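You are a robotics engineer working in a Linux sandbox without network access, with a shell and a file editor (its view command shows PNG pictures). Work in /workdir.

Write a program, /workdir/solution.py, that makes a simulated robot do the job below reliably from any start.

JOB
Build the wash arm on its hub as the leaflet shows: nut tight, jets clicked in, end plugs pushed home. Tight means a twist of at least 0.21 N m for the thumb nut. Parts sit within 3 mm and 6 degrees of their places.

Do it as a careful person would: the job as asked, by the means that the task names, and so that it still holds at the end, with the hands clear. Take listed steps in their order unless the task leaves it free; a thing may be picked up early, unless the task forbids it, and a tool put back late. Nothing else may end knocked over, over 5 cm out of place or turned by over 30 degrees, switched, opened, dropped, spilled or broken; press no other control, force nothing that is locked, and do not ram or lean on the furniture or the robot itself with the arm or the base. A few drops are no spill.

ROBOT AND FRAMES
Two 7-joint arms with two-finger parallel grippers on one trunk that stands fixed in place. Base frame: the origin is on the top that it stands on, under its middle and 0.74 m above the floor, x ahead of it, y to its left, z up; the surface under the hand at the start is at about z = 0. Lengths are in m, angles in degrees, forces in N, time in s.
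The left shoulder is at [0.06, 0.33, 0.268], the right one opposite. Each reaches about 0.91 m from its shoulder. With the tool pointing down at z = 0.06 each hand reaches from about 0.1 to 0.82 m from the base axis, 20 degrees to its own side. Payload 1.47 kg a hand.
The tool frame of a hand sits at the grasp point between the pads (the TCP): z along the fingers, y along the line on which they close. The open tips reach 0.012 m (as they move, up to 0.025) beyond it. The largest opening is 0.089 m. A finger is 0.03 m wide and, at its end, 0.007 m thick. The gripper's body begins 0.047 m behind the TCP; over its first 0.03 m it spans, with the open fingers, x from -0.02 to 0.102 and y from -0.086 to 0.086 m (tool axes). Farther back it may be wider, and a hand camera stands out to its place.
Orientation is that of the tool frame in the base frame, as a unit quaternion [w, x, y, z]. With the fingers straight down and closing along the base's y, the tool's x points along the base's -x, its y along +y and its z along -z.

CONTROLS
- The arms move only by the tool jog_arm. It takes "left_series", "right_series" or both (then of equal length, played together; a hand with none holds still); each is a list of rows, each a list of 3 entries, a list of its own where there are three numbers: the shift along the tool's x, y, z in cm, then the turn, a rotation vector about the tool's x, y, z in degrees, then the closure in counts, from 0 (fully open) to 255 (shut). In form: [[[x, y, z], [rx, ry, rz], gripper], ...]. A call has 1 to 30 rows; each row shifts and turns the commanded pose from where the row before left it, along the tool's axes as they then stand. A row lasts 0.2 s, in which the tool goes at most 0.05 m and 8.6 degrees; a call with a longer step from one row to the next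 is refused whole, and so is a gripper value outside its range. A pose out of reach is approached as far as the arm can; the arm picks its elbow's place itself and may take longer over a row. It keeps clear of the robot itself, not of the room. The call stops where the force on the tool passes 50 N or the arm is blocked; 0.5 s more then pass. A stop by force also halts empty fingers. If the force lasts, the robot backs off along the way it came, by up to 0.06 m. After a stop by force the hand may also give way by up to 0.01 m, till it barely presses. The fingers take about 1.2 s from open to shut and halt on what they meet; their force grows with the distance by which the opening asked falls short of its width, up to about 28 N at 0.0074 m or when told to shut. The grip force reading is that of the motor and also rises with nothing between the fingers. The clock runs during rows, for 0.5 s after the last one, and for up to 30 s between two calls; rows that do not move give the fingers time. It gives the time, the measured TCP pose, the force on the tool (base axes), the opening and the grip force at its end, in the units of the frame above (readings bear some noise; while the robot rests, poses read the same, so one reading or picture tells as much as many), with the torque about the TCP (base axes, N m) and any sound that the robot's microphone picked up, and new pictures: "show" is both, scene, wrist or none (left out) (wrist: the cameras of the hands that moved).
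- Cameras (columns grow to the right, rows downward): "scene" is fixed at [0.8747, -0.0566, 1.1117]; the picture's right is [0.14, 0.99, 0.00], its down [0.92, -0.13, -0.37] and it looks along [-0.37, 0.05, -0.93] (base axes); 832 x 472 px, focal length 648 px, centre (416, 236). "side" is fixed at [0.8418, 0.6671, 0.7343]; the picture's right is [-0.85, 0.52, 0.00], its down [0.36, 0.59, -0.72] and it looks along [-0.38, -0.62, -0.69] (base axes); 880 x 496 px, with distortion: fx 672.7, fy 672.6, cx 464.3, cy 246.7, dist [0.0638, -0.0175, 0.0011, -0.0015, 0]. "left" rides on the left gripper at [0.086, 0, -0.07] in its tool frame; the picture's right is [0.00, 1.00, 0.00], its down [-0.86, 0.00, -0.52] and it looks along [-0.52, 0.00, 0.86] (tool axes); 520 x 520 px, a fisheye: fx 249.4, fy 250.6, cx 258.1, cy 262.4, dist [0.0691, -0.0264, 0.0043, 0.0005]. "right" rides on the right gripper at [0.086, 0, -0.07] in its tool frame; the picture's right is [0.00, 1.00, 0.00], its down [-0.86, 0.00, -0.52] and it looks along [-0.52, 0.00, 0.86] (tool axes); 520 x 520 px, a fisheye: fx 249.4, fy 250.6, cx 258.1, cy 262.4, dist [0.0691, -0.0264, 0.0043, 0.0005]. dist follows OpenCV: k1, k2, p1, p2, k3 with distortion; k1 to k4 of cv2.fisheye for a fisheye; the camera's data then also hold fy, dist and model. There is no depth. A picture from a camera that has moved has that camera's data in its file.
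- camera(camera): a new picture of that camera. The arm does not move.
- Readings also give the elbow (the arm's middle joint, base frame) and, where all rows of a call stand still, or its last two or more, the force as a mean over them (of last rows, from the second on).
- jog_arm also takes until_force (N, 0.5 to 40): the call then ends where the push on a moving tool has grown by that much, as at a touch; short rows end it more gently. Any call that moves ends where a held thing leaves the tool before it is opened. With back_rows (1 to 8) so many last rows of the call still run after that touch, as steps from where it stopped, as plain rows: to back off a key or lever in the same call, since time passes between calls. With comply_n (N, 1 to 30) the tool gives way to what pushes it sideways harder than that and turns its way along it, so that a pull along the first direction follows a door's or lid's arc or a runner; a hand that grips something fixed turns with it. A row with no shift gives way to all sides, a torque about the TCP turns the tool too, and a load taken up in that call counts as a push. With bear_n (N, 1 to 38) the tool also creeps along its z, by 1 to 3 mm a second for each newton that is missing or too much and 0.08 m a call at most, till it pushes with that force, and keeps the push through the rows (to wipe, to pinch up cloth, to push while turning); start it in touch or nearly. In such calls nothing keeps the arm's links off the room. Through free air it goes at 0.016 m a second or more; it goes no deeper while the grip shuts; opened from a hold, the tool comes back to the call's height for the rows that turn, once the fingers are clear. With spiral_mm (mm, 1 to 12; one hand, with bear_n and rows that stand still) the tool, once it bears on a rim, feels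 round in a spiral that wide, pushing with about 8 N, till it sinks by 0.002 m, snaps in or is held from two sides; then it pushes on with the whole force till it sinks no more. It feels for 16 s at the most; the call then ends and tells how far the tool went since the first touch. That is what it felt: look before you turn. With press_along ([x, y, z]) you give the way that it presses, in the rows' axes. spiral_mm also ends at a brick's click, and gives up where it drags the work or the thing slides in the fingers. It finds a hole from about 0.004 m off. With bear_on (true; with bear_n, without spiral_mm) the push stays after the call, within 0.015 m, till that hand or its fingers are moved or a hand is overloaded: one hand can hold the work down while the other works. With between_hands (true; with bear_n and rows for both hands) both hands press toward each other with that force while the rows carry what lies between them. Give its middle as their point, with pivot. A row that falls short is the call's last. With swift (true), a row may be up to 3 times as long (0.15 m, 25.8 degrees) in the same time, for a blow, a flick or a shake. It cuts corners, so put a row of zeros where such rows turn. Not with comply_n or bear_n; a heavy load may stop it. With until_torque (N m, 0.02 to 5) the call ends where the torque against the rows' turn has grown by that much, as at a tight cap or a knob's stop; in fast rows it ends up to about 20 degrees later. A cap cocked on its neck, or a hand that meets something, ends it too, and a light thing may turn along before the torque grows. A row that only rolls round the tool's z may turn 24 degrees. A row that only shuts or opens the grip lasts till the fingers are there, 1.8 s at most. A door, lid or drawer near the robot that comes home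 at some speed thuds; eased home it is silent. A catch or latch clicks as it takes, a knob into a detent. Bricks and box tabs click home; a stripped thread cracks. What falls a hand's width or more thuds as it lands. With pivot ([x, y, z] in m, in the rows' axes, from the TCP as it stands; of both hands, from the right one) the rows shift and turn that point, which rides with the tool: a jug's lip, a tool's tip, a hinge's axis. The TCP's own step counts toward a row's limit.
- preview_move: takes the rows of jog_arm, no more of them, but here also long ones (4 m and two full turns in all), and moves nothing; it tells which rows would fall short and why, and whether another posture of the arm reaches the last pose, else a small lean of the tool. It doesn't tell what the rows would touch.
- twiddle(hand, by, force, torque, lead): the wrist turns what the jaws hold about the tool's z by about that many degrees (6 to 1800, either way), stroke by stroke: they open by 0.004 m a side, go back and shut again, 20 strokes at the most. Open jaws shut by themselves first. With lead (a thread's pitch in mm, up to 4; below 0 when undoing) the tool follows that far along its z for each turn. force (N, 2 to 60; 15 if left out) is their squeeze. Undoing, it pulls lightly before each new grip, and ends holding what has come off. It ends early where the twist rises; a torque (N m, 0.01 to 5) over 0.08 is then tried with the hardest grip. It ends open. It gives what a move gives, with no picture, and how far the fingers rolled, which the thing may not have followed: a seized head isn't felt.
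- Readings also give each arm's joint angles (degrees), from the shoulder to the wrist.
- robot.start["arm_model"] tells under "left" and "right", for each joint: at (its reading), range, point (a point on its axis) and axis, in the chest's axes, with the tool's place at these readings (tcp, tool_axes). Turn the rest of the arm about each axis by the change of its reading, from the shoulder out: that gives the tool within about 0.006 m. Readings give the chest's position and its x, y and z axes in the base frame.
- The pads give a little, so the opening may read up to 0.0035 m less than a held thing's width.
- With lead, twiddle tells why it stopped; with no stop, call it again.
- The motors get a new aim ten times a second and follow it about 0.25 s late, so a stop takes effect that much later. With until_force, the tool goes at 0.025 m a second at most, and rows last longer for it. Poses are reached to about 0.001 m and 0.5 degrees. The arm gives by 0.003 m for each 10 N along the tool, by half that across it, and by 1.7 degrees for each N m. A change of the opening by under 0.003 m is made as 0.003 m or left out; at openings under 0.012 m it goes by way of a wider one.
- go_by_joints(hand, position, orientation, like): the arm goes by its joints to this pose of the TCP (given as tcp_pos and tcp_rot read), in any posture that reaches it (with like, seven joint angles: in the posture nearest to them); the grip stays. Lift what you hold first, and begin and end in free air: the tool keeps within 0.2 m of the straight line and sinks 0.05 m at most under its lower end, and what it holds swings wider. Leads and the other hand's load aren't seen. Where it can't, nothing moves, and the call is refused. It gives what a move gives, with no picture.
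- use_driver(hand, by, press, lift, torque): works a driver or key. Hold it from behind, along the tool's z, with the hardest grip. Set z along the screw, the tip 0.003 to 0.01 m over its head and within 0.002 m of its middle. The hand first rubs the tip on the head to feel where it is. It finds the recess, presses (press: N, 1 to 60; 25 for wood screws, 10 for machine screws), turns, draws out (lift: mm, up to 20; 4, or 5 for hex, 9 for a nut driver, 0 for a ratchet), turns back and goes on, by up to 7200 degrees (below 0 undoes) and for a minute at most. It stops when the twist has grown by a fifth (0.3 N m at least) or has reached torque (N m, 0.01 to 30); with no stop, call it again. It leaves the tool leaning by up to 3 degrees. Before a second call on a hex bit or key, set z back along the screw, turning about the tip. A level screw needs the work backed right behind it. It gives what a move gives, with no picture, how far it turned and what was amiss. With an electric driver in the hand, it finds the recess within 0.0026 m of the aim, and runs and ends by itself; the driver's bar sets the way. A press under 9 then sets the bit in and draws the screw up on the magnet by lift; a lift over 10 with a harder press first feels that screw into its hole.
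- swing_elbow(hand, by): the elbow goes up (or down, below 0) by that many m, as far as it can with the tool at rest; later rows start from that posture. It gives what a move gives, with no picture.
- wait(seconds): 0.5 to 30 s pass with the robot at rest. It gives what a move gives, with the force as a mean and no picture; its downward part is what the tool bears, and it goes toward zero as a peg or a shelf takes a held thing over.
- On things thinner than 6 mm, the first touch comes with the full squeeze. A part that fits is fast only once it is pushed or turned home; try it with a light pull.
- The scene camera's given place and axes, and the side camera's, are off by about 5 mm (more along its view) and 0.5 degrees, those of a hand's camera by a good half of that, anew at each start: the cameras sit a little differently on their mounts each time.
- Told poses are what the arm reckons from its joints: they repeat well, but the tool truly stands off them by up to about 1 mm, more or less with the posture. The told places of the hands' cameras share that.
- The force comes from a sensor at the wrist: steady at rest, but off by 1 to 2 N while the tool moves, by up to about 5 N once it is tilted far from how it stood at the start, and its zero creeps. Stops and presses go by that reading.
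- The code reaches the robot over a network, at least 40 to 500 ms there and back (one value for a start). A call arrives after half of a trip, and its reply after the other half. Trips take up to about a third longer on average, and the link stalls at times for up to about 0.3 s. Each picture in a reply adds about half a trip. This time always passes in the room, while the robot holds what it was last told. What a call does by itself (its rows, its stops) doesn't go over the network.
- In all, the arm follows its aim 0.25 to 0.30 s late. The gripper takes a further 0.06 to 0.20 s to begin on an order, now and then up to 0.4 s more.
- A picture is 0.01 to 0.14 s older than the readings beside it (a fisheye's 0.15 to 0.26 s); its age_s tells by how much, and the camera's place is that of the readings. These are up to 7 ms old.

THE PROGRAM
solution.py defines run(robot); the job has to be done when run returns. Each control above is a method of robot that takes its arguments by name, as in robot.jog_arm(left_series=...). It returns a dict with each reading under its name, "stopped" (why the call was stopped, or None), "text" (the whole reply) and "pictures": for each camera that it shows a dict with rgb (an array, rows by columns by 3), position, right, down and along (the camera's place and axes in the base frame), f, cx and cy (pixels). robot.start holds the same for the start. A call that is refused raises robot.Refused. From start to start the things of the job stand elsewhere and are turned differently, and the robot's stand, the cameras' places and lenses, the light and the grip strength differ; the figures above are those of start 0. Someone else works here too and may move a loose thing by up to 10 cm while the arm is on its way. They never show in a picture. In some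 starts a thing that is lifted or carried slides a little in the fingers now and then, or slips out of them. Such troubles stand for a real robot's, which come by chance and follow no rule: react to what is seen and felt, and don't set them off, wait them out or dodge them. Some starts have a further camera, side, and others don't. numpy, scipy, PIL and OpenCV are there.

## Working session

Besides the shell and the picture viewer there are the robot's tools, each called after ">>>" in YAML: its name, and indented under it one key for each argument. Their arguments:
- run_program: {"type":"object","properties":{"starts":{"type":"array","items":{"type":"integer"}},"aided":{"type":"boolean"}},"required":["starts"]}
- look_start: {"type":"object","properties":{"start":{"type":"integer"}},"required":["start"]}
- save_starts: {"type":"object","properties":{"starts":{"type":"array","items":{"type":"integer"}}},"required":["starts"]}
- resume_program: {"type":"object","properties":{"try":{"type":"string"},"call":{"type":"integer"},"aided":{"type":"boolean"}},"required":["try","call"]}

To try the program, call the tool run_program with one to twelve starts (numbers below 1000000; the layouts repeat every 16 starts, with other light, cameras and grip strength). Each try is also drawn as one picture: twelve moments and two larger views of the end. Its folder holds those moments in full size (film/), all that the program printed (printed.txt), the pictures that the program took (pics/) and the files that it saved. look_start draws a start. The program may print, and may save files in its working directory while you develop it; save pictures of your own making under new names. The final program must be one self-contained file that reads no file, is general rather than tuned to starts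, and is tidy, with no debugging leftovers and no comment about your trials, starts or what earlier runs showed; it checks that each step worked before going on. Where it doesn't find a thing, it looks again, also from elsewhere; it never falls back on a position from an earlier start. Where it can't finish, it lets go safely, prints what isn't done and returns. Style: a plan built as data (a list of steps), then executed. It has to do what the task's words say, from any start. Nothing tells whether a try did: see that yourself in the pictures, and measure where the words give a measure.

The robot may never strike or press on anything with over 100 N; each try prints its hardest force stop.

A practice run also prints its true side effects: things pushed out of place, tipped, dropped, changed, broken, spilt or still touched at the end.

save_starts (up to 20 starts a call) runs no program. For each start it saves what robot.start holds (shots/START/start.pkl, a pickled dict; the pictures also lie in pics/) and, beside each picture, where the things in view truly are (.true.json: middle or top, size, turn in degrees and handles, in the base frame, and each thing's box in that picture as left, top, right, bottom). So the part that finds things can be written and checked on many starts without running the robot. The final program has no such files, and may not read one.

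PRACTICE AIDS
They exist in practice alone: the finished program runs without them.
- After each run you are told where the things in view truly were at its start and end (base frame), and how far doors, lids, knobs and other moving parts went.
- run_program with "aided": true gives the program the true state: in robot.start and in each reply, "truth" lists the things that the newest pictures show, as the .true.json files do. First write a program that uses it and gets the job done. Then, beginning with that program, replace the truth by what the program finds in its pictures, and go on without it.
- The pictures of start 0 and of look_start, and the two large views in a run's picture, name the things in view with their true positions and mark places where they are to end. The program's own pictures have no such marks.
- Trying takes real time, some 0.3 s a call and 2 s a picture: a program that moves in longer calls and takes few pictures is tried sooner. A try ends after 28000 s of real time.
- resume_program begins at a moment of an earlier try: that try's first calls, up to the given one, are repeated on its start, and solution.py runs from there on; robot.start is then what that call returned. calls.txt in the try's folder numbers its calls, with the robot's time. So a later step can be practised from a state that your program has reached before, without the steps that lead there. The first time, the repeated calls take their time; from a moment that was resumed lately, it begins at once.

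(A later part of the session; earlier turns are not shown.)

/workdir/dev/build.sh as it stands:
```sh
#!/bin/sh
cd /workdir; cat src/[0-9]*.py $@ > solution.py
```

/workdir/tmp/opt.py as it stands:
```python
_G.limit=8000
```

```bash
cd /workdir; cat src/75_planning.py
```

```text
# ---------------------------------------------------------------- planning grips and ways

LEAST_GAP = 0.8 * MM
BODY_GAP = 8 * MM
CARRY_HEIGHT = 0.115
LONGEST_DROP = 0.012
FAIR_COST = 6.0
NUT_WIDTH, TUBE_WIDTH, BOSS_WIDTH = 0.032, 0.030, 0.042

# The band along a part's axis that the pads may take and half its thickness across (mm), and the
# angles between the fingers and that axis with which the part can be seated.
GRIPS = {
    "ring": (-4.5, 4.5, 11, (0,)),
    "spacer": (-4, 4, 11, (0,)),
    "nut": (-2.5, 8.5, 11, (0, 30, 60, 90)),
    "arm": (-8, 16, 11, (0,)),
    "plug": (7, 21, 10.5, (-90, 90, -60, 60)),
    **dict.fromkeys(JETS, (-3, 6, 8, (0, 90, 84))),
}
ANY_LEAN = (0, 90, -90, 30, -30, 60, -60, 120, -120, 150, -150, 180)


@dataclass(eq=False)
class Route:
    """How a hand gets to a tool pose: by its joints to a lookout, then to a hover pose, then straight in."""
    tool: np.ndarray
    back: np.ndarray
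    width: float
    opening: float
    load: Thing
    room: float
    cost: float
    hand: Hand = None
    lookout: np.ndarray = None
    posture: np.ndarray = None
    end_posture: np.ndarray = None

    @property
    def hover(self):
        return moved(self.tool, self.back)

    def resembles(self, other):
        return other is not None and self.hand is other.hand and all(apart(self.hover, other.hover) < (0.025, 17))


def cheapest(routes):
    return min(filter(None, routes), key=lambda route: route.cost, default=None)


def is_fair(route, care=1.0):
    return bool(route and route.cost * care < FAIR_COST)


def rise_needed(tool, opening, load):
    """How far a hand must rise to travel over the things on the table."""
    return CARRY_HEIGHT - min(thing.points()[:, 2].min() for thing in gripper(tool, opening) + carried(tool, load))


def free_way(obstacles, tool, back, width, load=None):
    """The straight way in to a tool pose, with the fingers as wide as there is room for; else None."""
    def gap(share, opening):
        return clearance(gripper(moved(tool, share * back), opening)[:1], obstacles, 4 * MM)

    if tool[2, 2] > 0.05 or gap(0, width) < LEAST_GAP or clearance(gripper(tool, width)[1:], obstacles, 0.01) < BODY_GAP:
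        return None
    ways = []
    for play in (7 * MM, 4 * MM, 2 * MM) if width else (0,):
        opening = width + 2 * play
        room = min(gap(share, opening) for share in (0.1, 0.4, 1)) if gap(0, opening) > LEAST_GAP else 0
        if room > LEAST_GAP:
            least = min(room, play or room)
            ways.append(Route(tool, back, width, opening, load, least, 0.4 * (4 - least / MM)))
        if room > 3 * MM:
            break
    return cheapest(ways)


def link_gap(balls, obstacles):
    return np.min([obstacle.distance(balls).min(-1) for obstacle in obstacles], axis=0) - LINK_RADIUS


def shoulder_gaps(bench, linkage, postures):
    """The gaps to the leaflet of the shoulder as it turns to each posture, and of the upper arm over it."""
    leaflet = [TABLE] + bench.known("leaflet")
    beside = [link_gap(linkage.shoulder_balls(PARKED + share * (postures - PARKED))[:, :1], leaflet) for share in (0.4, 0.7, 1)]
    return np.min(beside, axis=0), link_gap(linkage.shoulder_balls(postures)[:, 1:], leaflet) - 0.012


def follow(bench, way, obstacles, roll):
    """The way with the best lookout and postures for its hand, which also has to roll at its end; else None."""
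    hand, linkage = way.hand, way.hand.linkage

    def trails_along(trails, start, end, jump=0.5):
        for pose in between(start, end, 0.05, 25):
            if len(trails):
                postures, reached = linkage.solve(pose, trails[:, -1])
                reached &= np.abs(postures - trails[:, -1])[:, :6].max(1) < jump
                trails = np.concatenate([trails, postures[:, None]], 1)[reached]
        return trails

    rolled = way.tool @ turn(Z, roll)
    trails = linkage.postures(rolled)[:, None]
    trails = trails_along(trails_along(trails, rolled, way.tool, 0.2), way.tool, way.hover)
    rise = max(0.05, rise_needed(way.hover, way.opening, way.load))
    routes = []
    for side, back in ((1, 1), (-1, 1), (0, 0.4)):
        lookout = moved(way.hover, level(way.tool[:3, :3] @ (-0.05 * back, 0.05 * side, -rise * back)) + rise * Z)
        whole = trails_along(trails, way.hover, lookout)
        if not len(whole) or clearance(gripper(lookout, way.opening) + carried(lookout, way.load), obstacles) < 0.015:
            continue
        postures = whole.reshape(-1, 7)
        gaps = link_gap(linkage.balls(postures), obstacles)
        beside, over = shoulder_gaps(bench, linkage, postures)
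        costs = linkage.strain(postures) + ramp(gaps, 0.03, 0) + 8 * ramp(beside, 0.008, -0.03) + 5 * ramp(over, 0.015, -0.005)
        costs[(gaps < 0.005) | (over < -0.008) | (beside < -0.03)] = np.inf
        costs = costs.reshape(len(whole), -1).max(1) + 0.25 * np.abs(whole[:, -1] - hand.posture).max(1) + (side == 0)
        if costs.min() < np.inf:
            trail = whole[costs.argmin()]
            routes.append(replace(way, cost=way.cost + costs.min(), lookout=lookout, posture=trail[-1], end_posture=trail[0]))
    return cheapest(routes)


def reach(bench, hand, ways, beside=None, roll=0.0):
    """The best route for a hand along one of the ways; it keeps to the route that it is on, if it can."""
    other = bench.other(hand)
    posture = beside.end_posture if beside else other.posture if other.route else PARKED
    obstacles, ways, route = bench.obstacles(), [replace(way, hand=hand) for way in ways if way], None
    roomy, bare = (bench.robot_parts(other, posture, link) for link in ("link with berth", "link"))
    for way in ways:
        way.cost += bench.failures(way) - 2 * way.resembles(hand.route)
    for way in sorted(ways, key=lambda way: way.cost):
        robot_parts = bare if way.resembles(hand.route) else roomy
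        if (not route or way.cost + 0.4 < route.cost) and clearance(gripper(way.tool, way.opening), robot_parts) > 0.02:
            route = cheapest([route, follow(bench, way, obstacles + robot_parts, roll)])
    return route


def alike(kind, pose, step=20):
    """The poses in which a part of this kind looks the same."""
    return [pose @ turn(Z, spin) for spin in range(0, 360, 180 if kind in ("plug", "arm") else step)]


def tidied(part):
    """The part's pose without the small errors of a fit; for a round part with its y axis level."""
    pose = part.pose @ turn(X, 180) if part.kind in ("ring", "spacer") and tilt(part.pose) > 90 else part.pose
    if part.kind == "arm":
        return pose
    lean = wrap(tilt(pose), 90)
    square = flat(part.place, heading(pose[:3, 2]) * (6 < tilt(pose) < 174)) @ turn(Y, tilt(pose) - lean * (abs(lean) <= 6))
    spin = heading((inverse(square) @ pose)[:3, 0]) * (part.kind == "plug")
    return square @ turn(Z, spin - wrap(spin, 90) * (abs(wrap(spin, 90)) < 6))


def holds(kind, leans):
    """Poses of the finger tips in a part's own frame, the surest grips first."""
    low, high, thickness, _ = GRIPS[kind]
    band = np.linspace(low - high, high - low, 9) / 2
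    for lean in leans:
        sine, cosine = np.sin(np.radians(lean)), np.cos(np.radians(lean))
        deepest = (band[-1] - 1.4) * abs(cosine) + (thickness - 1.4) * abs(sine)
        options = []
        for aside, bite in product((0, -5, 5, -9, 9, -11.3), deepest * np.array((1, 0.6, 0.3) if lean else (1,))):
            cover = ramp(np.minimum(15 - np.abs(aside + band * sine), bite + band * cosine), -1, 3).mean()
            tips = downward((low + high) / 2 * MM * Z, 0, lean) @ shift(-aside * MM, 0, bite * MM)
            options += [(cover + 0.01 * (bite - abs(aside)), tips)] * int(cover > 0.6)
        yield from (tips for _, tips in sorted(options, key=lambda option: -option[0]))


def grip_way(obstacles, part, tips):
    """The way to take a part between the fingers, with their tips at the given pose."""
    across = apply(inverse(tips), part.points())[:, 1]
    width = np.ptp(across)
    tool = tips @ shift(0, across.min() + width / 2, -tip_reach(width))
    return free_way(obstacles, tool, -0.035 * tool[:3, 2], width)


def square_grips(bench, part, tip_poses, quarter=0):
    """For each way of holding the part squarely, the free ways to take it so."""
    obstacles, part = bench.obstacles(part), part.at(tidied(part))
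    for tips in tip_poses:
        poses = [pose for pose in alike(part.kind, part.pose @ turn(Z, quarter)) if abs(pose[2, 1]) < 0.6]
        ways = filter(None, (grip_way(obstacles, part, pose @ tips) for pose in poses))
        yield [replace(way, cost=way.cost + 4 * abs(way.tool[2, 1])) for way in ways]


def rough_grips(bench, part):
    """The free ways to pinch a part from above, however it lies: good enough to move it clear."""
    obstacles, part = bench.obstacles(part), part.at(tidied(part))
    depth = max(part.place[2] - 6 * MM, ground(part.place, bench.supports()) + 1.5 * MM)
    for aside in (0, 6, -6, 10, -10, 13, -13):
        tips = [downward(level(part.place) + depth * Z, yaw) @ shift(aside * MM) for yaw in range(0, 360, 15)]
        ways = filter(None, (grip_way(obstacles, part, pose) for pose in tips))
        yield [replace(way, cost=way.cost + (way.width - 0.016) / 0.01) for way in ways]


def plan_transfer(bench, part, grips, onward):
    """The route to take a part in the first roomy grip for which onward(hand, load) finds a route too."""
    routes = []
    for ways in filter(None, grips):
        for hand in sorted(bench.hands, key=lambda hand: not hand.route):
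            further = onward(hand, part.at(inverse(ways[0].tool) @ tidied(part)))
            route = further and reach(bench, hand, ways)
            if route and route.resembles(hand.route):
                return route
            if route:
                routes.append(replace(route, cost=route.cost + further.cost + 0.1 * len(routes)))
        if len(routes) > 4 or routes and cheapest(routes).room > 3 * MM:
            break
    return cheapest(routes)


def overhang(arm, parts):
    """How far the wash arm hangs over the room that a hand needs at any of the parts, from 0 to 1."""
    return max((ramp(arm.distance(level(part.place) + arm.place * Z), 0.1, 0.02) for part in parts), default=0.0)


def seat_poses(bench, seat):
    """The poses in which a part may rest in its seat; the wash arm may point anywhere."""
    return alike("hub" if seat is ARM else seat.kind, bench.seated(seat).pose, 15 if seat.kind in JETS else 20)


def plan_seating(bench, hand, load, seat, short=0.0):
    """The route that brings a held part to its seat, or to so far short of it."""
    obstacles, ways = bench.obstacles(), []
    for pose in seat_poses(bench, seat):
        tool = pose @ shift(z=short) @ inverse(load.pose)
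        if clearance([load.at(pose)], [thing for thing in bench.surroundings() if thing.kind in KEEP_OUT]) > 5 * MM:
            way = free_way(obstacles, tool, (seat.free - seat.loose - short + 0.012) * pose[:3, 2], load_width(load), load)
            hindrance = seat is ARM and overhang(load.at(pose), bench.known(*SMALL_PARTS))
            ways.append(way and replace(way, cost=way.cost + 2 * hindrance))
    route = reach(bench, hand, ways)
    if route and seat in PLUG_SEATS and not (bench.other(hand).route or plan_steadying(bench, seat, route)):
        return None
    return route


def load_width(load):
    return np.ptp(load.points()[:, 1])


def seating_holds(kind):
    """The holds that leave a part free to go into its seat."""
    low, _, _, leans = GRIPS[kind]
    corners = [FINGER_HALF_WIDTH * X, -FINGER_HALF_WIDTH * X]
    return [tips for tips in holds(kind, leans) if apply(tips, corners)[:, 2].min() > (low - 8 * (kind == "nut")) * MM]


def lies_handily(bench, part):
    """Whether a hand can well take a part in a hold that suits its seat, wherever that is."""
    if sum(length(origin(route.tool) - part.place) < 0.04 for route in bench.failed_routes) > 1 and part.kind != "arm":
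        return False
    return any(reach(bench, hand, [way for way in ways if way.room > 2 * LEAST_GAP])
               for ways in square_grips(bench, part, seating_holds(part.kind)) for hand in bench.hands)


def plan_fetch(bench, part, seat):
    """The route to take a part so that the same hand can seat it."""
    return plan_transfer(bench, part, square_grips(bench, part, seating_holds(part.kind)),
                         lambda hand, load: plan_seating(bench, hand, load, seat))


def can_fetch(bench, part, seat, care):
    """Whether a part can be taken and seated; with care up to 1, also at a fair cost and with the wash arm a little astray."""
    route = plan_fetch(bench, part, seat)
    if not is_fair(route, care):
        return False
    load = part.at(inverse(route.tool) @ tidied(part))
    return all(plan_seating(bench.swung(degrees * care), route.hand, load, seat) for degrees in (-5, 5))


def free_spots(bench, near):
    """The roomiest places in easy reach on the table between the large things, the nearer the better."""
    outline = np.vstack([thing.points() for thing in bench.known("board", "rest", "tray") + [bench.hub]])
    hull = cv2.convexHull(outline[:, :2].astype(np.float32))
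    places = np.array([place for place in level(near) + grid(0.44, 0.02) if cv2.pointPolygonTest(hull, place[:2], True) > 0.04])
    things = bench.things + bench.assembly()
    room = np.min([thing.distance(places + height * Z) - 0.08 * (thing.kind in ("tray", "leaflet"))
                   for thing in things for height in (0.005, 0.055)], axis=0)
    stretch = np.min([length(places - level(hand.linkage.shoulder)) for hand in bench.hands], axis=0)
    merit = np.minimum(room, 0.07) - 0.1 * length(places - level(near)) - 0.5 * np.maximum(np.abs(stretch - 0.47) - 0.1, 0)
    for route in bench.failed_routes:
        merit -= 0.02 * (length(places - level(origin(route.tool))) < 0.06)
    for _ in range(3):
        spot = places[merit.argmax()]
        merit[length(places - spot) < 0.08] = -np.inf
        yield spot


def plan_laying(bench, hand, load, near):
    """The route to lay a held part on a free spot, at its handy tilt and with room to take it again."""
    obstacles, lean, spin = bench.obstacles(), handy_tilt(load), heading(load.pose[1, :3]) - 90
    for spot in free_spots(bench, near):
        ways = []
        for yaw, half in product(range(0, 360, 30), (0, 180) if lean % 180 else (0,)):
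            part = load.at(flat(spot, yaw) @ turn(Y, lean) @ turn(Z, half - spin))
            part = part.at(moved(part.pose, -part.points()[:, 2].min() * Z))
            tool = part.pose @ inverse(load.pose)
            drop = max(MM, 2 * MM - gripper(tool, load_width(load))[0].points()[:, 2].min())
            if drop < LONGEST_DROP and clearance([part], obstacles[1:]) > 0.01:
                way = free_way(obstacles, moved(tool, drop * Z), 0.03 * Z, load_width(load), load)
                room = clearance(gripper(downward(spot + 0.026 * Z, yaw) @ shift(0.012), 0.03), obstacles[1:])
                ways.append(way and replace(way, cost=way.cost + 3 * ramp(room, 0.03, 0.01)))
        route = reach(bench, hand, ways)
        if route:
            return route
    return None


def handy_tilt(load):
    """The tilt at which to lay a held part down so that it is easier to seat."""
    if load.kind == "plug":
        return 180 if abs(load.pose[1, 0]) > 0.7 else 90
    return 90 if load.kind in JETS else 0


def plan_regrip(bench, part):
    """The route to take a part so that it can be laid down more handily."""
    quarters = (0, 90) if part.kind == "plug" else (0,)
    grips = (ways for quarter in quarters for ways in square_grips(bench, part, holds(part.kind, ANY_LEAN), quarter))
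    return plan_transfer(bench, part, grips, lambda hand, load: plan_laying(bench, hand, load, part.place))


def plan_meeting(bench, hand, load):
    """The route for a hand to point at the other one, high in front of the trunk."""
    side = np.sign(hand.linkage.shoulder[1])
    tool = downward(np.array((0.45, 0.045 * side, 0.25)), -90 * side, 90)
    return reach(bench, hand, [free_way(bench.obstacles(), tool, -0.03 * tool[:3, 2], NUT_WIDTH, load)])


def plan_by_collar(bench, nut):
    """The route to take an upturned nut by its collar, which leaves its head free for the other hand."""
    ways = [replace(way, opening=NUT_WIDTH - 5 * MM) for way in next(square_grips(bench, nut, [shift(z=-4.2 * MM)]))]
    return plan_transfer(bench, nut, [ways], partial(plan_meeting, bench))


def plan_setting_aside(bench, hand, load, near):
    """The route to set a held part on a free spot just as it is held, with the fingers down."""
    drop = max(load.points()[:, 2].max(), tip_reach(load_width(load)) + MM) + MM
    obstacles = bench.obstacles()
    for spot in free_spots(bench, near):
        tools = [downward(spot + drop * Z, yaw) for yaw in range(0, 360, 30)]
        route = reach(bench, hand, [free_way(obstacles, tool, 0.03 * Z, load_width(load), load) for tool in tools
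                                    if clearance(carried(tool, load), obstacles[1:]) > 5 * MM])
        if route:
            return route
    return None


def plan_pinch(bench, part):
    """The route to take a part anyhow so that it can be set aside."""
    return plan_transfer(bench, part, rough_grips(bench, part), lambda hand, load: plan_setting_aside(bench, hand, load, part.place))


def plan_from_above(bench, tips, width, without=None, roll=0.0):
    """The route for either hand to a place for its finger tips, with the fingers down."""
    tools = [downward(tips + tip_reach(width) * Z, heading(bench.hub.pose[:3, 0]) + yaw) for yaw in range(0, 360, 180 if roll else 30)]
    ways = [free_way(bench.obstacles(without), tool, (0.06 if roll else 0.025) * Z, width) for tool in tools]
    return cheapest(reach(bench, hand, ways, roll=roll) for hand in bench.hands)


def swings_freely(bench, degrees):
    sweep = [bench.swung(angle).seated(seat) for angle in np.linspace(0, degrees, 24)[1:] for seat in [ARM] + PLUG_SEATS
             if seat in bench.short]
    return clearance(sweep, bench.known("leaflet") + [thing for thing in bench.surroundings() if thing.kind == "tray"]) > 5 * MM


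def plan_swing(bench, degrees):
    """The route to take the wash arm by its boss and turn it."""
    return plan_from_above(bench, bench.seated(ARM).place - 6 * MM * Z, BOSS_WIDTH, ARM, -degrees)


def plan_steadying(bench, seat, beside):
    """The route to take the wash arm by its sides, beside the hand that brings a plug to this seat."""
    inward, obstacles, ways = -bench.seated(seat).pose[:3, 2], bench.obstacles(ARM), []
    for distance, yaw, lean in product((0.11, 0.06, 0.15), (0, 180), (0, 20, -20, 40, 60)):
        tips = downward(bench.seated(ARM).place + distance * inward, heading(inward) + yaw, lean) @ shift(z=9 * MM)
        way = free_way(obstacles, tips @ shift(z=-tip_reach(TUBE_WIDTH)), 0.045 * Z, TUBE_WIDTH)
        ways.append(way and replace(way, cost=abs(lean) / 40 + 5 * abs(distance - 0.11)))
    return reach(bench, bench.other(beside.hand), ways, beside)


def plan_end_push(bench, hand, seat, beside=None):
    """The route to set the shut fingers against the plug in a seat."""
    pose = bench.seated(seat).pose
    outward, face = pose[:3, 2], apply(pose, 20.5 * MM * Z)
    obstacles, ways = bench.obstacles(), []
    for side, slant in product((1, -1), (0, 20, 35, 50, 60, 70)):
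        corner = downward(face + 2 * MM * outward - 8 * MM * (slant == 0) * Z, heading(-side * outward), side * slant)
        way = free_way(obstacles, corner @ shift(-side * FINGER_HALF_WIDTH, 0, -tip_reach(0)), 0.025 * outward, 0)
        ways.append(way and replace(way, cost=slant / 40))
    return reach(bench, hand, ways, beside)


def plan_both_pushes(bench):
    """The route for one hand against the first plug, such that the other hand gets to the second."""
    routes = [plan_end_push(bench, hand, PLUG_SEATS[0]) for hand in bench.hands]
    pairs = [(route, plan_end_push(bench, bench.other(route.hand), PLUG_SEATS[1], route)) for route in routes if route]
    return cheapest(replace(route, cost=route.cost + other.cost) for route, other in pairs if other)


def plan_joint_path(bench, hand, goal):
    """Postures that lead a hand to the goal posture clear of everything, leaning back where it has to."""
    obstacles = bench.obstacles() + bench.robot_parts(bench.other(hand), bench.other(hand).posture)

    def gap(posture):
        tool = hand.linkage.forward(posture[None])[0][0]
        return min(clearance(gripper(tool, hand.opening) + carried(tool, hand.load), obstacles, 0.015),
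                   link_gap(hand.linkage.balls(posture[None]), obstacles)[0] + 0.005)

    def brushing(legs):
        over = shoulder_gaps(bench, hand.linkage, np.vstack([samples(*leg) for leg in legs]))[1]
        return round(max(5 * MM - over.min(), 0) / (4 * MM))

    def samples(first, last):
        return np.linspace(first, last, int(np.degrees(np.abs((last - first) * (1, 1, 1, 1, 0.6, 0.6, 0.3)).max()) / 2.5) + 2)

    def waypoints(first, last):
        """So many that the tool neither strays far from a straight line nor tips a load much between two."""
        tools = hand.linkage.forward(samples(first, last))[0]
        twists = np.array([twist_between(*pair) for pair in zip(tools, tools[1:])])
        moves = max(length(twists[:, :3]).sum() / 0.45, np.degrees(length(twists[:, 3:5]).sum()) / 50 * bool(hand.load))
        return np.linspace(first, last, int(moves) + 2)[1:]

    start = hand.posture
    needed = min(gap(start), gap(goal)) - 4 * MM
    lifts = [np.radians(degrees) * np.array([0, -1, 0, -0.5, 0, 1.5, 0]) for degrees in (6, 12, 24)]
    detours = [[]] + [vias for lift in lifts for vias in ([(start + goal) / 2 + lift], [start + lift, goal + lift])] + [[PARKED]]
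    detours += [[start + lifts[1], PARKED, goal + lifts[1]], [np.r_[goal[0], start[1:]] + lifts[1]], [np.r_[start[0], goal[1:]] + lifts[1]]]
    paths = [[start, *(np.clip(via, hand.linkage.lower, hand.linkage.upper) for via in vias), goal] for vias in detours]
    for legs in sorted((list(zip(corners, corners[1:])) for corners in paths), key=brushing):
        if all(gap(posture) > needed for leg in legs for posture in samples(*leg)[1:]):
            return [posture for leg in legs for posture in waypoints(*leg)]
    raise Refusal(f"the {hand.side} hand has no free way")
```

```bash
cd /workdir; dev/build.sh dev/log.py tmp/opt.py
```

```text
(no output)
```

>>> run_program:
  starts: [82,85,86,88,90,91,94,95]
  aided: true

```text
start 82: the program ran to its end; ended at 1679 s after 634 calls; force stops 0; side effects: none; picture: runs/029_start82/film.png
truly, at the start (base frame, m): wash arm hub middle [0.539, -0.129, 0.047], turned -32.0 degrees; bearing ring middle [0.529, 0.17, 0.023], turned -67.0 degrees; wash arm middle [0.527, -0.401, 0.025], turned 52.0 degrees; end plug middle [0.4, 0.195, 0.029], turned -90.0 degrees; end plug middle [0.4, 0.265, 0.029], turned 90.0 degrees; brass spacer middle [0.516, 0.324, 0.014], turned -150.0 degrees; blue jet middle [0.348, 0.3, 0.008], turned -37.0 degrees; blue jet middle [0.608, 0.225, 0.008], turned 46.0 degrees; red jet middle [0.611, 0.134, 0.008], turned -74.0 degrees; blue jet middle [0.611, 0.299, 0.008], turned -4.0 degrees; blue jet middle [0.565, 0.28, 0.021], turned 90.0 degrees; red jet middle [0.604, 0.178, 0.008], turned -84.0 degrees; thumb nut middle [0.512, 0.27, 0.027], turned 169.0 degrees; green drying board middle [0.48, 0.23, 0.013], turned 90.0 degrees; blue saucer middle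 [0.38, 0.5, 0.018], turned 90.0 degrees; glass holder middle [0.26, 0.497, 0.035], turned 90.0 degrees
truly, at the end (base frame, m): wash arm hub middle [0.537, -0.13, 0.047], turned -33.0 degrees; bearing ring middle [0.538, -0.131, 0.035], turned -67.0 degrees; wash arm middle [0.537, -0.13, 0.055], turned 58.0 degrees; end plug middle [0.45, -0.27, 0.055], turned -122.0 degrees; end plug middle [0.625, 0.01, 0.055], turned 58.0 degrees; brass spacer middle [0.537, -0.13, 0.076], turned -166.0 degrees; blue jet middle [0.49, -0.206, 0.069], turned 112.0 degrees; blue jet middle [0.585, -0.055, 0.069], turned 135.0 degrees; red jet middle [0.606, -0.02, 0.069], turned 129.0 degrees; blue jet middle [0.563, -0.09, 0.069], turned 147.0 degrees; blue jet middle [0.512, -0.171, 0.069], turned 174.0 degrees; red jet middle [0.469, -0.241, 0.069], turned 154.0 degrees; thumb nut middle [0.537, -0.13, 0.088], turned 152.0 degrees
The wash arm is built.
calls 634 clock 1678 cpu 303 real 2351

start 85: the program ran to its end; ended at 1625 s after 595 calls; force stops 0; side effects: none; picture: runs/029_start85/film.png
truly, at the start (base frame, m): wash arm hub middle [0.451, -0.071, 0.047], turned 14.0 degrees; bearing ring middle [0.46, 0.175, 0.023], turned 90.0 degrees; wash arm middle [0.595, -0.41, 0.026], turned -137.0 degrees; end plug middle [0.407, 0.147, 0.029], turned 6.0 degrees; end plug middle [0.401, 0.284, 0.028], turned 69.0 degrees; brass spacer middle [0.46, 0.23, 0.022], turned 90.0 degrees; blue jet middle [0.565, 0.28, 0.021], turned 131.0 degrees; blue jet middle [0.54, 0.127, 0.008], turned 59.0 degrees; red jet middle [0.671, 0.143, 0.008], turned 5.0 degrees; blue jet middle [0.515, 0.28, 0.021], turned 90.0 degrees; blue jet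 middle [0.613, 0.281, 0.008], turned 144.0 degrees; red jet middle [0.606, 0.194, 0.008], turned 71.0 degrees; thumb nut middle [0.46, 0.285, 0.027], turned 90.0 degrees; wash arm leaflet middle [0.205, -0.008, 0.133], turned 90.0 degrees; green drying board middle [0.48, 0.23, 0.013], turned 90.0 degrees; glass holder middle [0.26, 0.497, 0.035], turned 90.0 degrees
truly, at the end (base frame, m): wash arm hub middle [0.45, -0.071, 0.047], turned 14.0 degrees; bearing ring middle [0.45, -0.072, 0.035], turned 84.0 degrees; wash arm middle [0.45, -0.071, 0.055], turned -68.0 degrees; end plug middle [0.511, -0.224, 0.055], turned -68.0 degrees; end plug middle [0.39, 0.082, 0.055], turned 112.0 degrees; brass spacer middle [0.451, -0.071, 0.076], turned 58.0 degrees; blue jet middle [0.468, -0.116, 0.069], turned 77.0 degrees; blue jet middle [0.483, -0.154, 0.069], turned -151.0 degrees; red jet middle [0.498, -0.192, 0.069], turned -104.0 degrees; blue jet middle [0.433, -0.026, 0.069], turned 20.0 degrees; blue jet middle [0.418, 0.012, 0.069], turned -12.0 degrees; red jet middle [0.402, 0.05, 0.069], turned 48.0 degrees; thumb nut middle [0.45, -0.071, 0.088], turned 32.0 degrees
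The wash arm is built.
calls 595 clock 1624 cpu 336 real 2351

start 86: the program ran to its end; ended at 1445 s after 499 calls; force stops 0; side effects: none; picture: runs/029_start86/film.png
truly, at the start (base frame, m): wash arm hub middle [0.454, -0.007, 0.047], turned 95.0 degrees; bearing ring middle [0.444, 0.258, 0.023], turned 100.0 degrees; wash arm middle [0.457, -0.294, 0.026], turned -116.0 degrees; end plug middle [0.386, 0.238, 0.029], turned -59.0 degrees; end plug middle [0.355, 0.385, 0.029], turned -25.0 degrees; brass spacer middle [0.374, 0.311, 0.022], turned -143.0 degrees; blue jet middle [0.538, 0.331, 0.021], turned 100.0 degrees; blue jet middle [0.489, 0.322, 0.021], turned 100.0 degrees; red jet middle [0.547, 0.281, 0.021], turned 100.0 degrees; blue jet middle [0.48, 0.371, 0.021], turned 100.0 degrees; blue jet middle [0.53, 0.38, 0.021], turned 100.0 degrees; red jet middle [0.498, 0.273, 0.021], turned 100.0 degrees; thumb nut middle [0.529, 0.428, 0.012], turned -8.0 degrees; yellow drying board middle [0.481, -0.263, 0.008], turned 75.0 degrees; green drying board middle [0.455, 0.316, 0.013], turned 100.0 degrees; glass holder middle [0.26, 0.597, 0.035], turned 90.0 degrees
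truly, at the end (base frame, m): wash arm hub middle [0.452, -0.006, 0.047], turned 97.0 degrees; bearing ring middle [0.452, -0.006, 0.035], turned 101.0 degrees; wash arm middle [0.452, -0.006, 0.055], turned -129.0 degrees; end plug middle [0.347, -0.134, 0.055], turned -129.0 degrees; end plug middle [0.555, 0.122, 0.055], turned 51.0 degrees; brass spacer middle [0.452, -0.005, 0.076], turned -122.0 degrees; blue jet middle [0.482, 0.031, 0.069], turned 4.0 degrees; blue jet middle [0.421, -0.043, 0.069], turned 162.0 degrees; red jet middle [0.534, 0.095, 0.069], turned 154.0 degrees; blue jet middle [0.395, -0.075, 0.069], turned 155.0 degrees; blue jet middle [0.508, 0.063, 0.069], turned 4.0 degrees; red jet middle [0.37, -0.107, 0.069], turned -17.0 degrees; thumb nut middle [0.452, -0.006, 0.088], turned -71.0 degrees
The wash arm is built.
calls 499 clock 1445 cpu 388 real 2213

start 88: the program ran to its end; ended at 1768 s after 691 calls; force stops 0; side effects: none; picture: runs/029_start88/film.png
truly, at the start (base frame, m): wash arm hub middle [0.493, -0.096, 0.047], turned 93.0 degrees; bearing ring middle [0.46, 0.175, 0.023], turned 90.0 degrees; wash arm middle [0.536, -0.409, 0.026], turned -72.0 degrees; end plug middle [0.4, 0.195, 0.029], turned -90.0 degrees; end plug middle [0.4, 0.265, 0.029], turned 90.0 degrees; brass spacer middle [0.441, 0.285, 0.022], turned 98.0 degrees; blue jet middle [0.509, 0.33, 0.008], turned 94.0 degrees; blue jet middle [0.548, 0.128, 0.008], turned 173.0 degrees; red jet middle [0.404, 0.089, 0.008], turned 102.0 degrees; blue jet middle [0.546, 0.325, 0.008], turned -176.0 degrees; blue jet middle [0.606, 0.272, 0.008], turned -105.0 degrees; red jet middle [0.607, 0.16, 0.008], turned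 30.0 degrees; thumb nut middle [0.351, 0.315, 0.012], turned 42.0 degrees; wash arm leaflet middle [0.2, 0.012, 0.133], turned 99.0 degrees; green drying board middle [0.48, 0.23, 0.013], turned 90.0 degrees; glass holder middle [0.26, 0.497, 0.035], turned 90.0 degrees
truly, at the end (base frame, m): wash arm hub middle [0.491, -0.097, 0.047], turned 91.0 degrees; bearing ring middle [0.491, -0.097, 0.035], turned 86.0 degrees; wash arm middle [0.491, -0.097, 0.055], turned -49.0 degrees; end plug middle [0.382, 0.027, 0.055], turned 131.0 degrees; end plug middle [0.599, -0.221, 0.055], turned -49.0 degrees; brass spacer middle [0.491, -0.098, 0.076], turned 96.0 degrees; blue jet middle [0.432, -0.03, 0.069], turned -117.0 degrees; blue jet middle [0.459, -0.061, 0.069], turned -149.0 degrees; red jet middle [0.576, -0.195, 0.069], turned 180.0 degrees; blue jet middle [0.549, -0.164, 0.069], turned -98.0 degrees; blue jet middle [0.522, -0.133, 0.069], turned -97.0 degrees; red jet middle [0.405, 0.001, 0.069], turned 27.0 degrees; thumb nut middle [0.491, -0.097, 0.088], turned -68.0 degrees
Could not fit the wash arm: no hand can get there.
Could not fit the inner jet on the first side: the blue jet slipped out of the fingers.
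Could not fit the middle jet on the second side: no hand can get there.
The wash arm is built.
calls 691 clock 1768 cpu 370 real 2396

start 90: the program ran to its end; ended at 1190 s after 420 calls; force stops 0; side effects: none; picture: runs/029_start90/film.png
truly, at the start (base frame, m): wash arm hub middle [0.483, -0.496, 0.047], turned 92.0 degrees; bearing ring middle [0.41, -0.223, 0.023], turned 167.0 degrees; wash arm middle [0.398, -0.766, 0.025], turned 43.0 degrees; end plug middle [0.344, -0.243, 0.029], turned -18.0 degrees; end plug middle [0.35, -0.185, 0.029], turned 90.0 degrees; brass spacer middle [0.473, -0.127, 0.014], turned 54.0 degrees; blue jet middle [0.558, -0.214, 0.008], turned 160.0 degrees; blue jet middle [0.408, -0.314, 0.008], turned 1.0 degrees; red jet middle [0.515, -0.27, 0.021], turned 90.0 degrees; blue jet middle [0.465, -0.17, 0.021], turned 90.0 degrees; blue jet middle [0.302, -0.122, 0.008], turned -146.0 degrees; red jet middle [0.465, -0.27, 0.021], turned 90.0 degrees; thumb nut middle [0.41, -0.165, 0.027], turned 90.0 degrees; blue saucer middle [0.33, 0.05, 0.018], turned 90.0 degrees; wash arm leaflet middle [0.109, -0.676, 0.133], turned 95.0 degrees; glass holder middle [0.21, 0.047, 0.035], turned 90.0 degrees
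truly, at the end (base frame, m): wash arm hub middle [0.483, -0.496, 0.047], turned 92.0 degrees; wash arm middle [0.483, -0.496, 0.055], turned 1.0 degrees; end plug middle [0.344, -0.243, 0.029], turned -18.0 degrees; end plug middle [0.35, -0.185, 0.029], turned 90.0 degrees; brass spacer middle [0.483, -0.495, 0.076], turned 98.0 degrees; blue jet middle [0.572, -0.495, 0.07], turned -128.0 degrees; blue jet middle [0.435, -0.497, 0.069], turned -100.0 degrees; red jet middle [0.515, -0.27, 0.021], turned 90.0 degrees; blue jet middle [0.531, -0.495, 0.07], turned 90.0 degrees; blue jet middle [0.303, -0.037, 0.008], turned 145.0 degrees; red jet middle [0.465, -0.27, 0.021], turned 90.0 degrees; thumb nut middle [0.483, -0.496, 0.088], turned 78.0 degrees
Could not fit the middle jet on the first side: the blue jet is not where it was.
Could not fit the middle jet on the second side: the blue jet is not where it was.
Could not fit the middle jet on the second side: the blue jet is not where it was.
Could not fit the middle jet on the second side: the blue jet is not where it was.
Could not fit the middle jet on the second side: the blue jet is not where it was.
Could not fit the middle jet on the second side: the blue jet is not where it was.
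Could not fit the middle jet on the second side: the blue jet is not where it was.
Could not fit the middle jet on the second side: the blue jet is not where it was.
Could not fit the middle jet on the second side: the blue jet is not where it was.
Not done: fit the middle jet on the second side; fit the outer jet on the first side; fit the outer jet on the second side; click in the inner jet on the first side; click in the inner jet on the second side; click in the middle jet on the first side; click in the middle jet on the second side; click in the outer jet on the first side; click in the outer jet on the second side; fit the first end plug; fit the second end plug; push both end plugs home; look the wash arm over
calls 420 clock 1190 cpu 327 real 1599

start 91: the program ran to its end; ended at 1800 s after 667 calls; force stops 0; side effects: none; picture: runs/029_start91/film.png
truly, at the start (base frame, m): wash arm hub middle [0.433, -0.567, 0.047], turned 88.0 degrees; bearing ring middle [0.4, -0.285, 0.023], turned 105.0 degrees; wash arm middle [0.454, -0.861, 0.026], turned 96.0 degrees; end plug middle [0.353, -0.346, 0.02], turned -52.0 degrees; end plug middle [0.302, -0.227, 0.029], turned -126.0 degrees; brass spacer middle [0.386, -0.232, 0.022], turned 105.0 degrees; blue jet middle [0.56, -0.247, 0.008], turned 98.0 degrees; blue jet middle [0.44, -0.218, 0.021], turned 105.0 degrees; red jet middle [0.559, -0.287, 0.008], turned 79.0 degrees; blue jet middle [0.427, -0.17, 0.021], turned 105.0 degrees; blue jet middle [0.452, -0.114, 0.008], turned 90.0 degrees; red jet middle [0.452, -0.267, 0.021], turned 105.0 degrees; thumb nut middle [0.373, -0.179, 0.027], turned 105.0 degrees; blue saucer middle [0.33, 0.05, 0.018], turned 90.0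 degrees; red napkin middle [0.482, 0.227, 0.028], its own corners [[0.503, 0.197, 0.001], [0.484, 0.351, 0.001], [0.386, 0.163, 0.027], [0.468, 0.078, 0.009]], 21% lying open; green drying board middle [0.406, -0.227, 0.013], turned 105.0 degrees
truly, at the end (base frame, m): wash arm hub middle [0.432, -0.563, 0.047], turned 87.0 degrees; bearing ring middle [0.432, -0.564, 0.035], turned 91.0 degrees; wash arm middle [0.432, -0.563, 0.055], turned -83.0 degrees; end plug middle [0.451, -0.727, 0.055], turned -83.0 degrees; end plug middle [0.413, -0.399, 0.055], turned 97.0 degrees; brass spacer middle [0.432, -0.564, 0.076], turned 94.0 degrees; blue jet middle [0.437, -0.611, 0.069], turned -10.0 degrees; blue jet middle [0.421, -0.475, 0.069], turned 98.0 degrees; red jet middle [0.446, -0.692, 0.069], turned 24.0 degrees; blue jet middle [0.442, -0.651, 0.069], turned 155.0 degrees; blue jet middle [0.426, -0.515, 0.069], turned -6.0 degrees; red jet middle [0.417, -0.434, 0.069], turned -135.0 degrees; thumb nut middle [0.432, -0.563, 0.088], turned -28.0 degrees
Could not fit the second end plug: the second end plug does not go in.
The wash arm is built.
calls 667 clock 1800 cpu 589 real 2801

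start 94: the program ran to its end; ended at 2267 s after 858 calls; force stops 0; side effects: none; picture: runs/029_start94/film.png
truly, at the start (base frame, m): wash arm hub middle [0.425, -0.048, 0.047], turned 21.0 degrees; bearing ring middle [0.46, 0.175, 0.023], turned 90.0 degrees; wash arm middle [0.505, -0.376, 0.026], turned 161.0 degrees; end plug middle [0.4, 0.195, 0.029], turned -90.0 degrees; end plug middle [0.4, 0.265, 0.029], turned 90.0 degrees; brass spacer middle [0.494, 0.273, 0.022], turned -158.0 degrees; blue jet middle [0.565, 0.23, 0.021], turned 90.0 degrees; blue jet middle [0.515, 0.23, 0.021], turned 90.0 degrees; red jet middle [0.508, 0.127, 0.008], turned 158.0 degrees; blue jet middle [0.503, 0.333, 0.008], turned -126.0 degrees; blue jet middle [0.565, 0.28, 0.021], turned 90.0 degrees; red jet middle [0.515, 0.18, 0.021], turned 90.0 degrees; thumb nut middle [0.441, 0.334, 0.015], turned -179.0 degrees; blue saucer middle [0.38, 0.5, 0.018], turned 90.0 degrees; glass holder middle [0.26, 0.497, 0.035], turned 90.0 degrees; white serving board middle [0.285, 0.5, 0.005], turned 90.0 degrees
truly, at the end (base frame, m): wash arm hub middle [0.423, -0.049, 0.047], turned 22.0 degrees; bearing ring middle [0.423, -0.048, 0.035], turned 93.0 degrees; wash arm middle [0.423, -0.049, 0.055], turned -124.0 degrees; end plug middle [0.33, -0.185, 0.055], turned -124.0 degrees; end plug middle [0.515, 0.088, 0.055], turned 56.0 degrees; brass spacer middle [0.423, -0.049, 0.076], turned -161.0 degrees; blue jet middle [0.373, -0.122, 0.069], turned -34.0 degrees; blue jet middle [0.449, -0.009, 0.069], turned 178.0 degrees; red jet middle [0.35, -0.156, 0.069], turned -43.0 degrees; blue jet middle [0.396, -0.088, 0.069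], turned -59.0 degrees; blue jet middle [0.472, 0.025, 0.069], turned -161.0 degrees; red jet middle [0.495, 0.059, 0.069], turned 148.0 degrees; thumb nut middle [0.423, -0.049, 0.088], turned 1.0 degrees
Could not fit the inner jet on the first side: the blue jet slipped out of the fingers.
Could not fit the inner jet on the second side: the blue jet slipped out of the fingers.
Could not fit the middle jet on the second side: the blue jet slipped out of the fingers.
The wash arm is built.
calls 858 clock 2267 cpu 630 real 3146

start 95: the program ran to its end; ended at 1559 s after 651 calls; force stops 0; side effects: none; picture: runs/029_start95/film.png
truly, at the start (base frame, m): wash arm hub middle [0.403, -0.489, 0.047], turned -143.0 degrees; bearing ring middle [0.562, -0.277, 0.013], turned 89.0 degrees; wash arm middle [0.481, -0.78, 0.025], turned -132.0 degrees; end plug middle [0.359, -0.291, 0.029], turned 85.0 degrees; end plug middle [0.344, -0.173, 0.029], turned 178.0 degrees; brass spacer middle [0.54, -0.23, 0.022], turned 89.0 degrees; blue jet middle [0.3, -0.225, 0.008], turned -19.0 degrees; blue jet middle [0.393, -0.118, 0.008], turned 0.0 degrees; red jet middle [0.515, -0.27, 0.021], turned 90.0 degrees; blue jet middle [0.465, -0.17, 0.021], turned 90.0 degrees; blue jet middle [0.515, -0.17, 0.021], turned 90.0 degrees; red jet middle [0.509, -0.322, 0.008], turned 26.0 degrees; thumb nut middle [0.328, -0.122, 0.013], turned -176.0 degrees; blue saucer middle [0.33, 0.05, 0.018], turned 90.0 degrees; green drying board middle [0.43, -0.22, 0.013], turned 90.0 degrees; red napkin middle [0.482, 0.227, 0.028], its own corners [[0.503, 0.197, 0.001], [0.484, 0.351, 0.001], [0.386, 0.163, 0.027], [0.468, 0.078, 0.009]], 21%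 lying open
truly, at the end (base frame, m): wash arm hub middle [0.402, -0.488, 0.047], turned -143.0 degrees; bearing ring middle [0.402, -0.488, 0.035], turned 5.0 degrees; wash arm middle [0.402, -0.488, 0.055], turned -75.0 degrees; end plug middle [0.445, -0.647, 0.055], turned -75.0 degrees; end plug middle [0.359, -0.328, 0.055], turned 105.0 degrees; brass spacer middle [0.402, -0.488, 0.076], turned 48.0 degrees; blue jet middle [0.425, -0.574, 0.069], turned -4.0 degrees; blue jet middle [0.379, -0.402, 0.069], turned -18.0 degrees; red jet middle [0.436, -0.613, 0.069], turned 14.0 degrees; blue jet middle [0.414, -0.534, 0.069], turned 13.0 degrees; blue jet middle [0.389, -0.441, 0.069], turned 29.0 degrees; red jet middle [0.368, -0.362, 0.069], turned 21.0 degrees; thumb nut middle [0.402, -0.488, 0.088], turned -140.0 degrees
Could not fit the second end plug: no hand can get there.
The wash arm is built.
calls 651 clock 1559 cpu 327 real 2247
```

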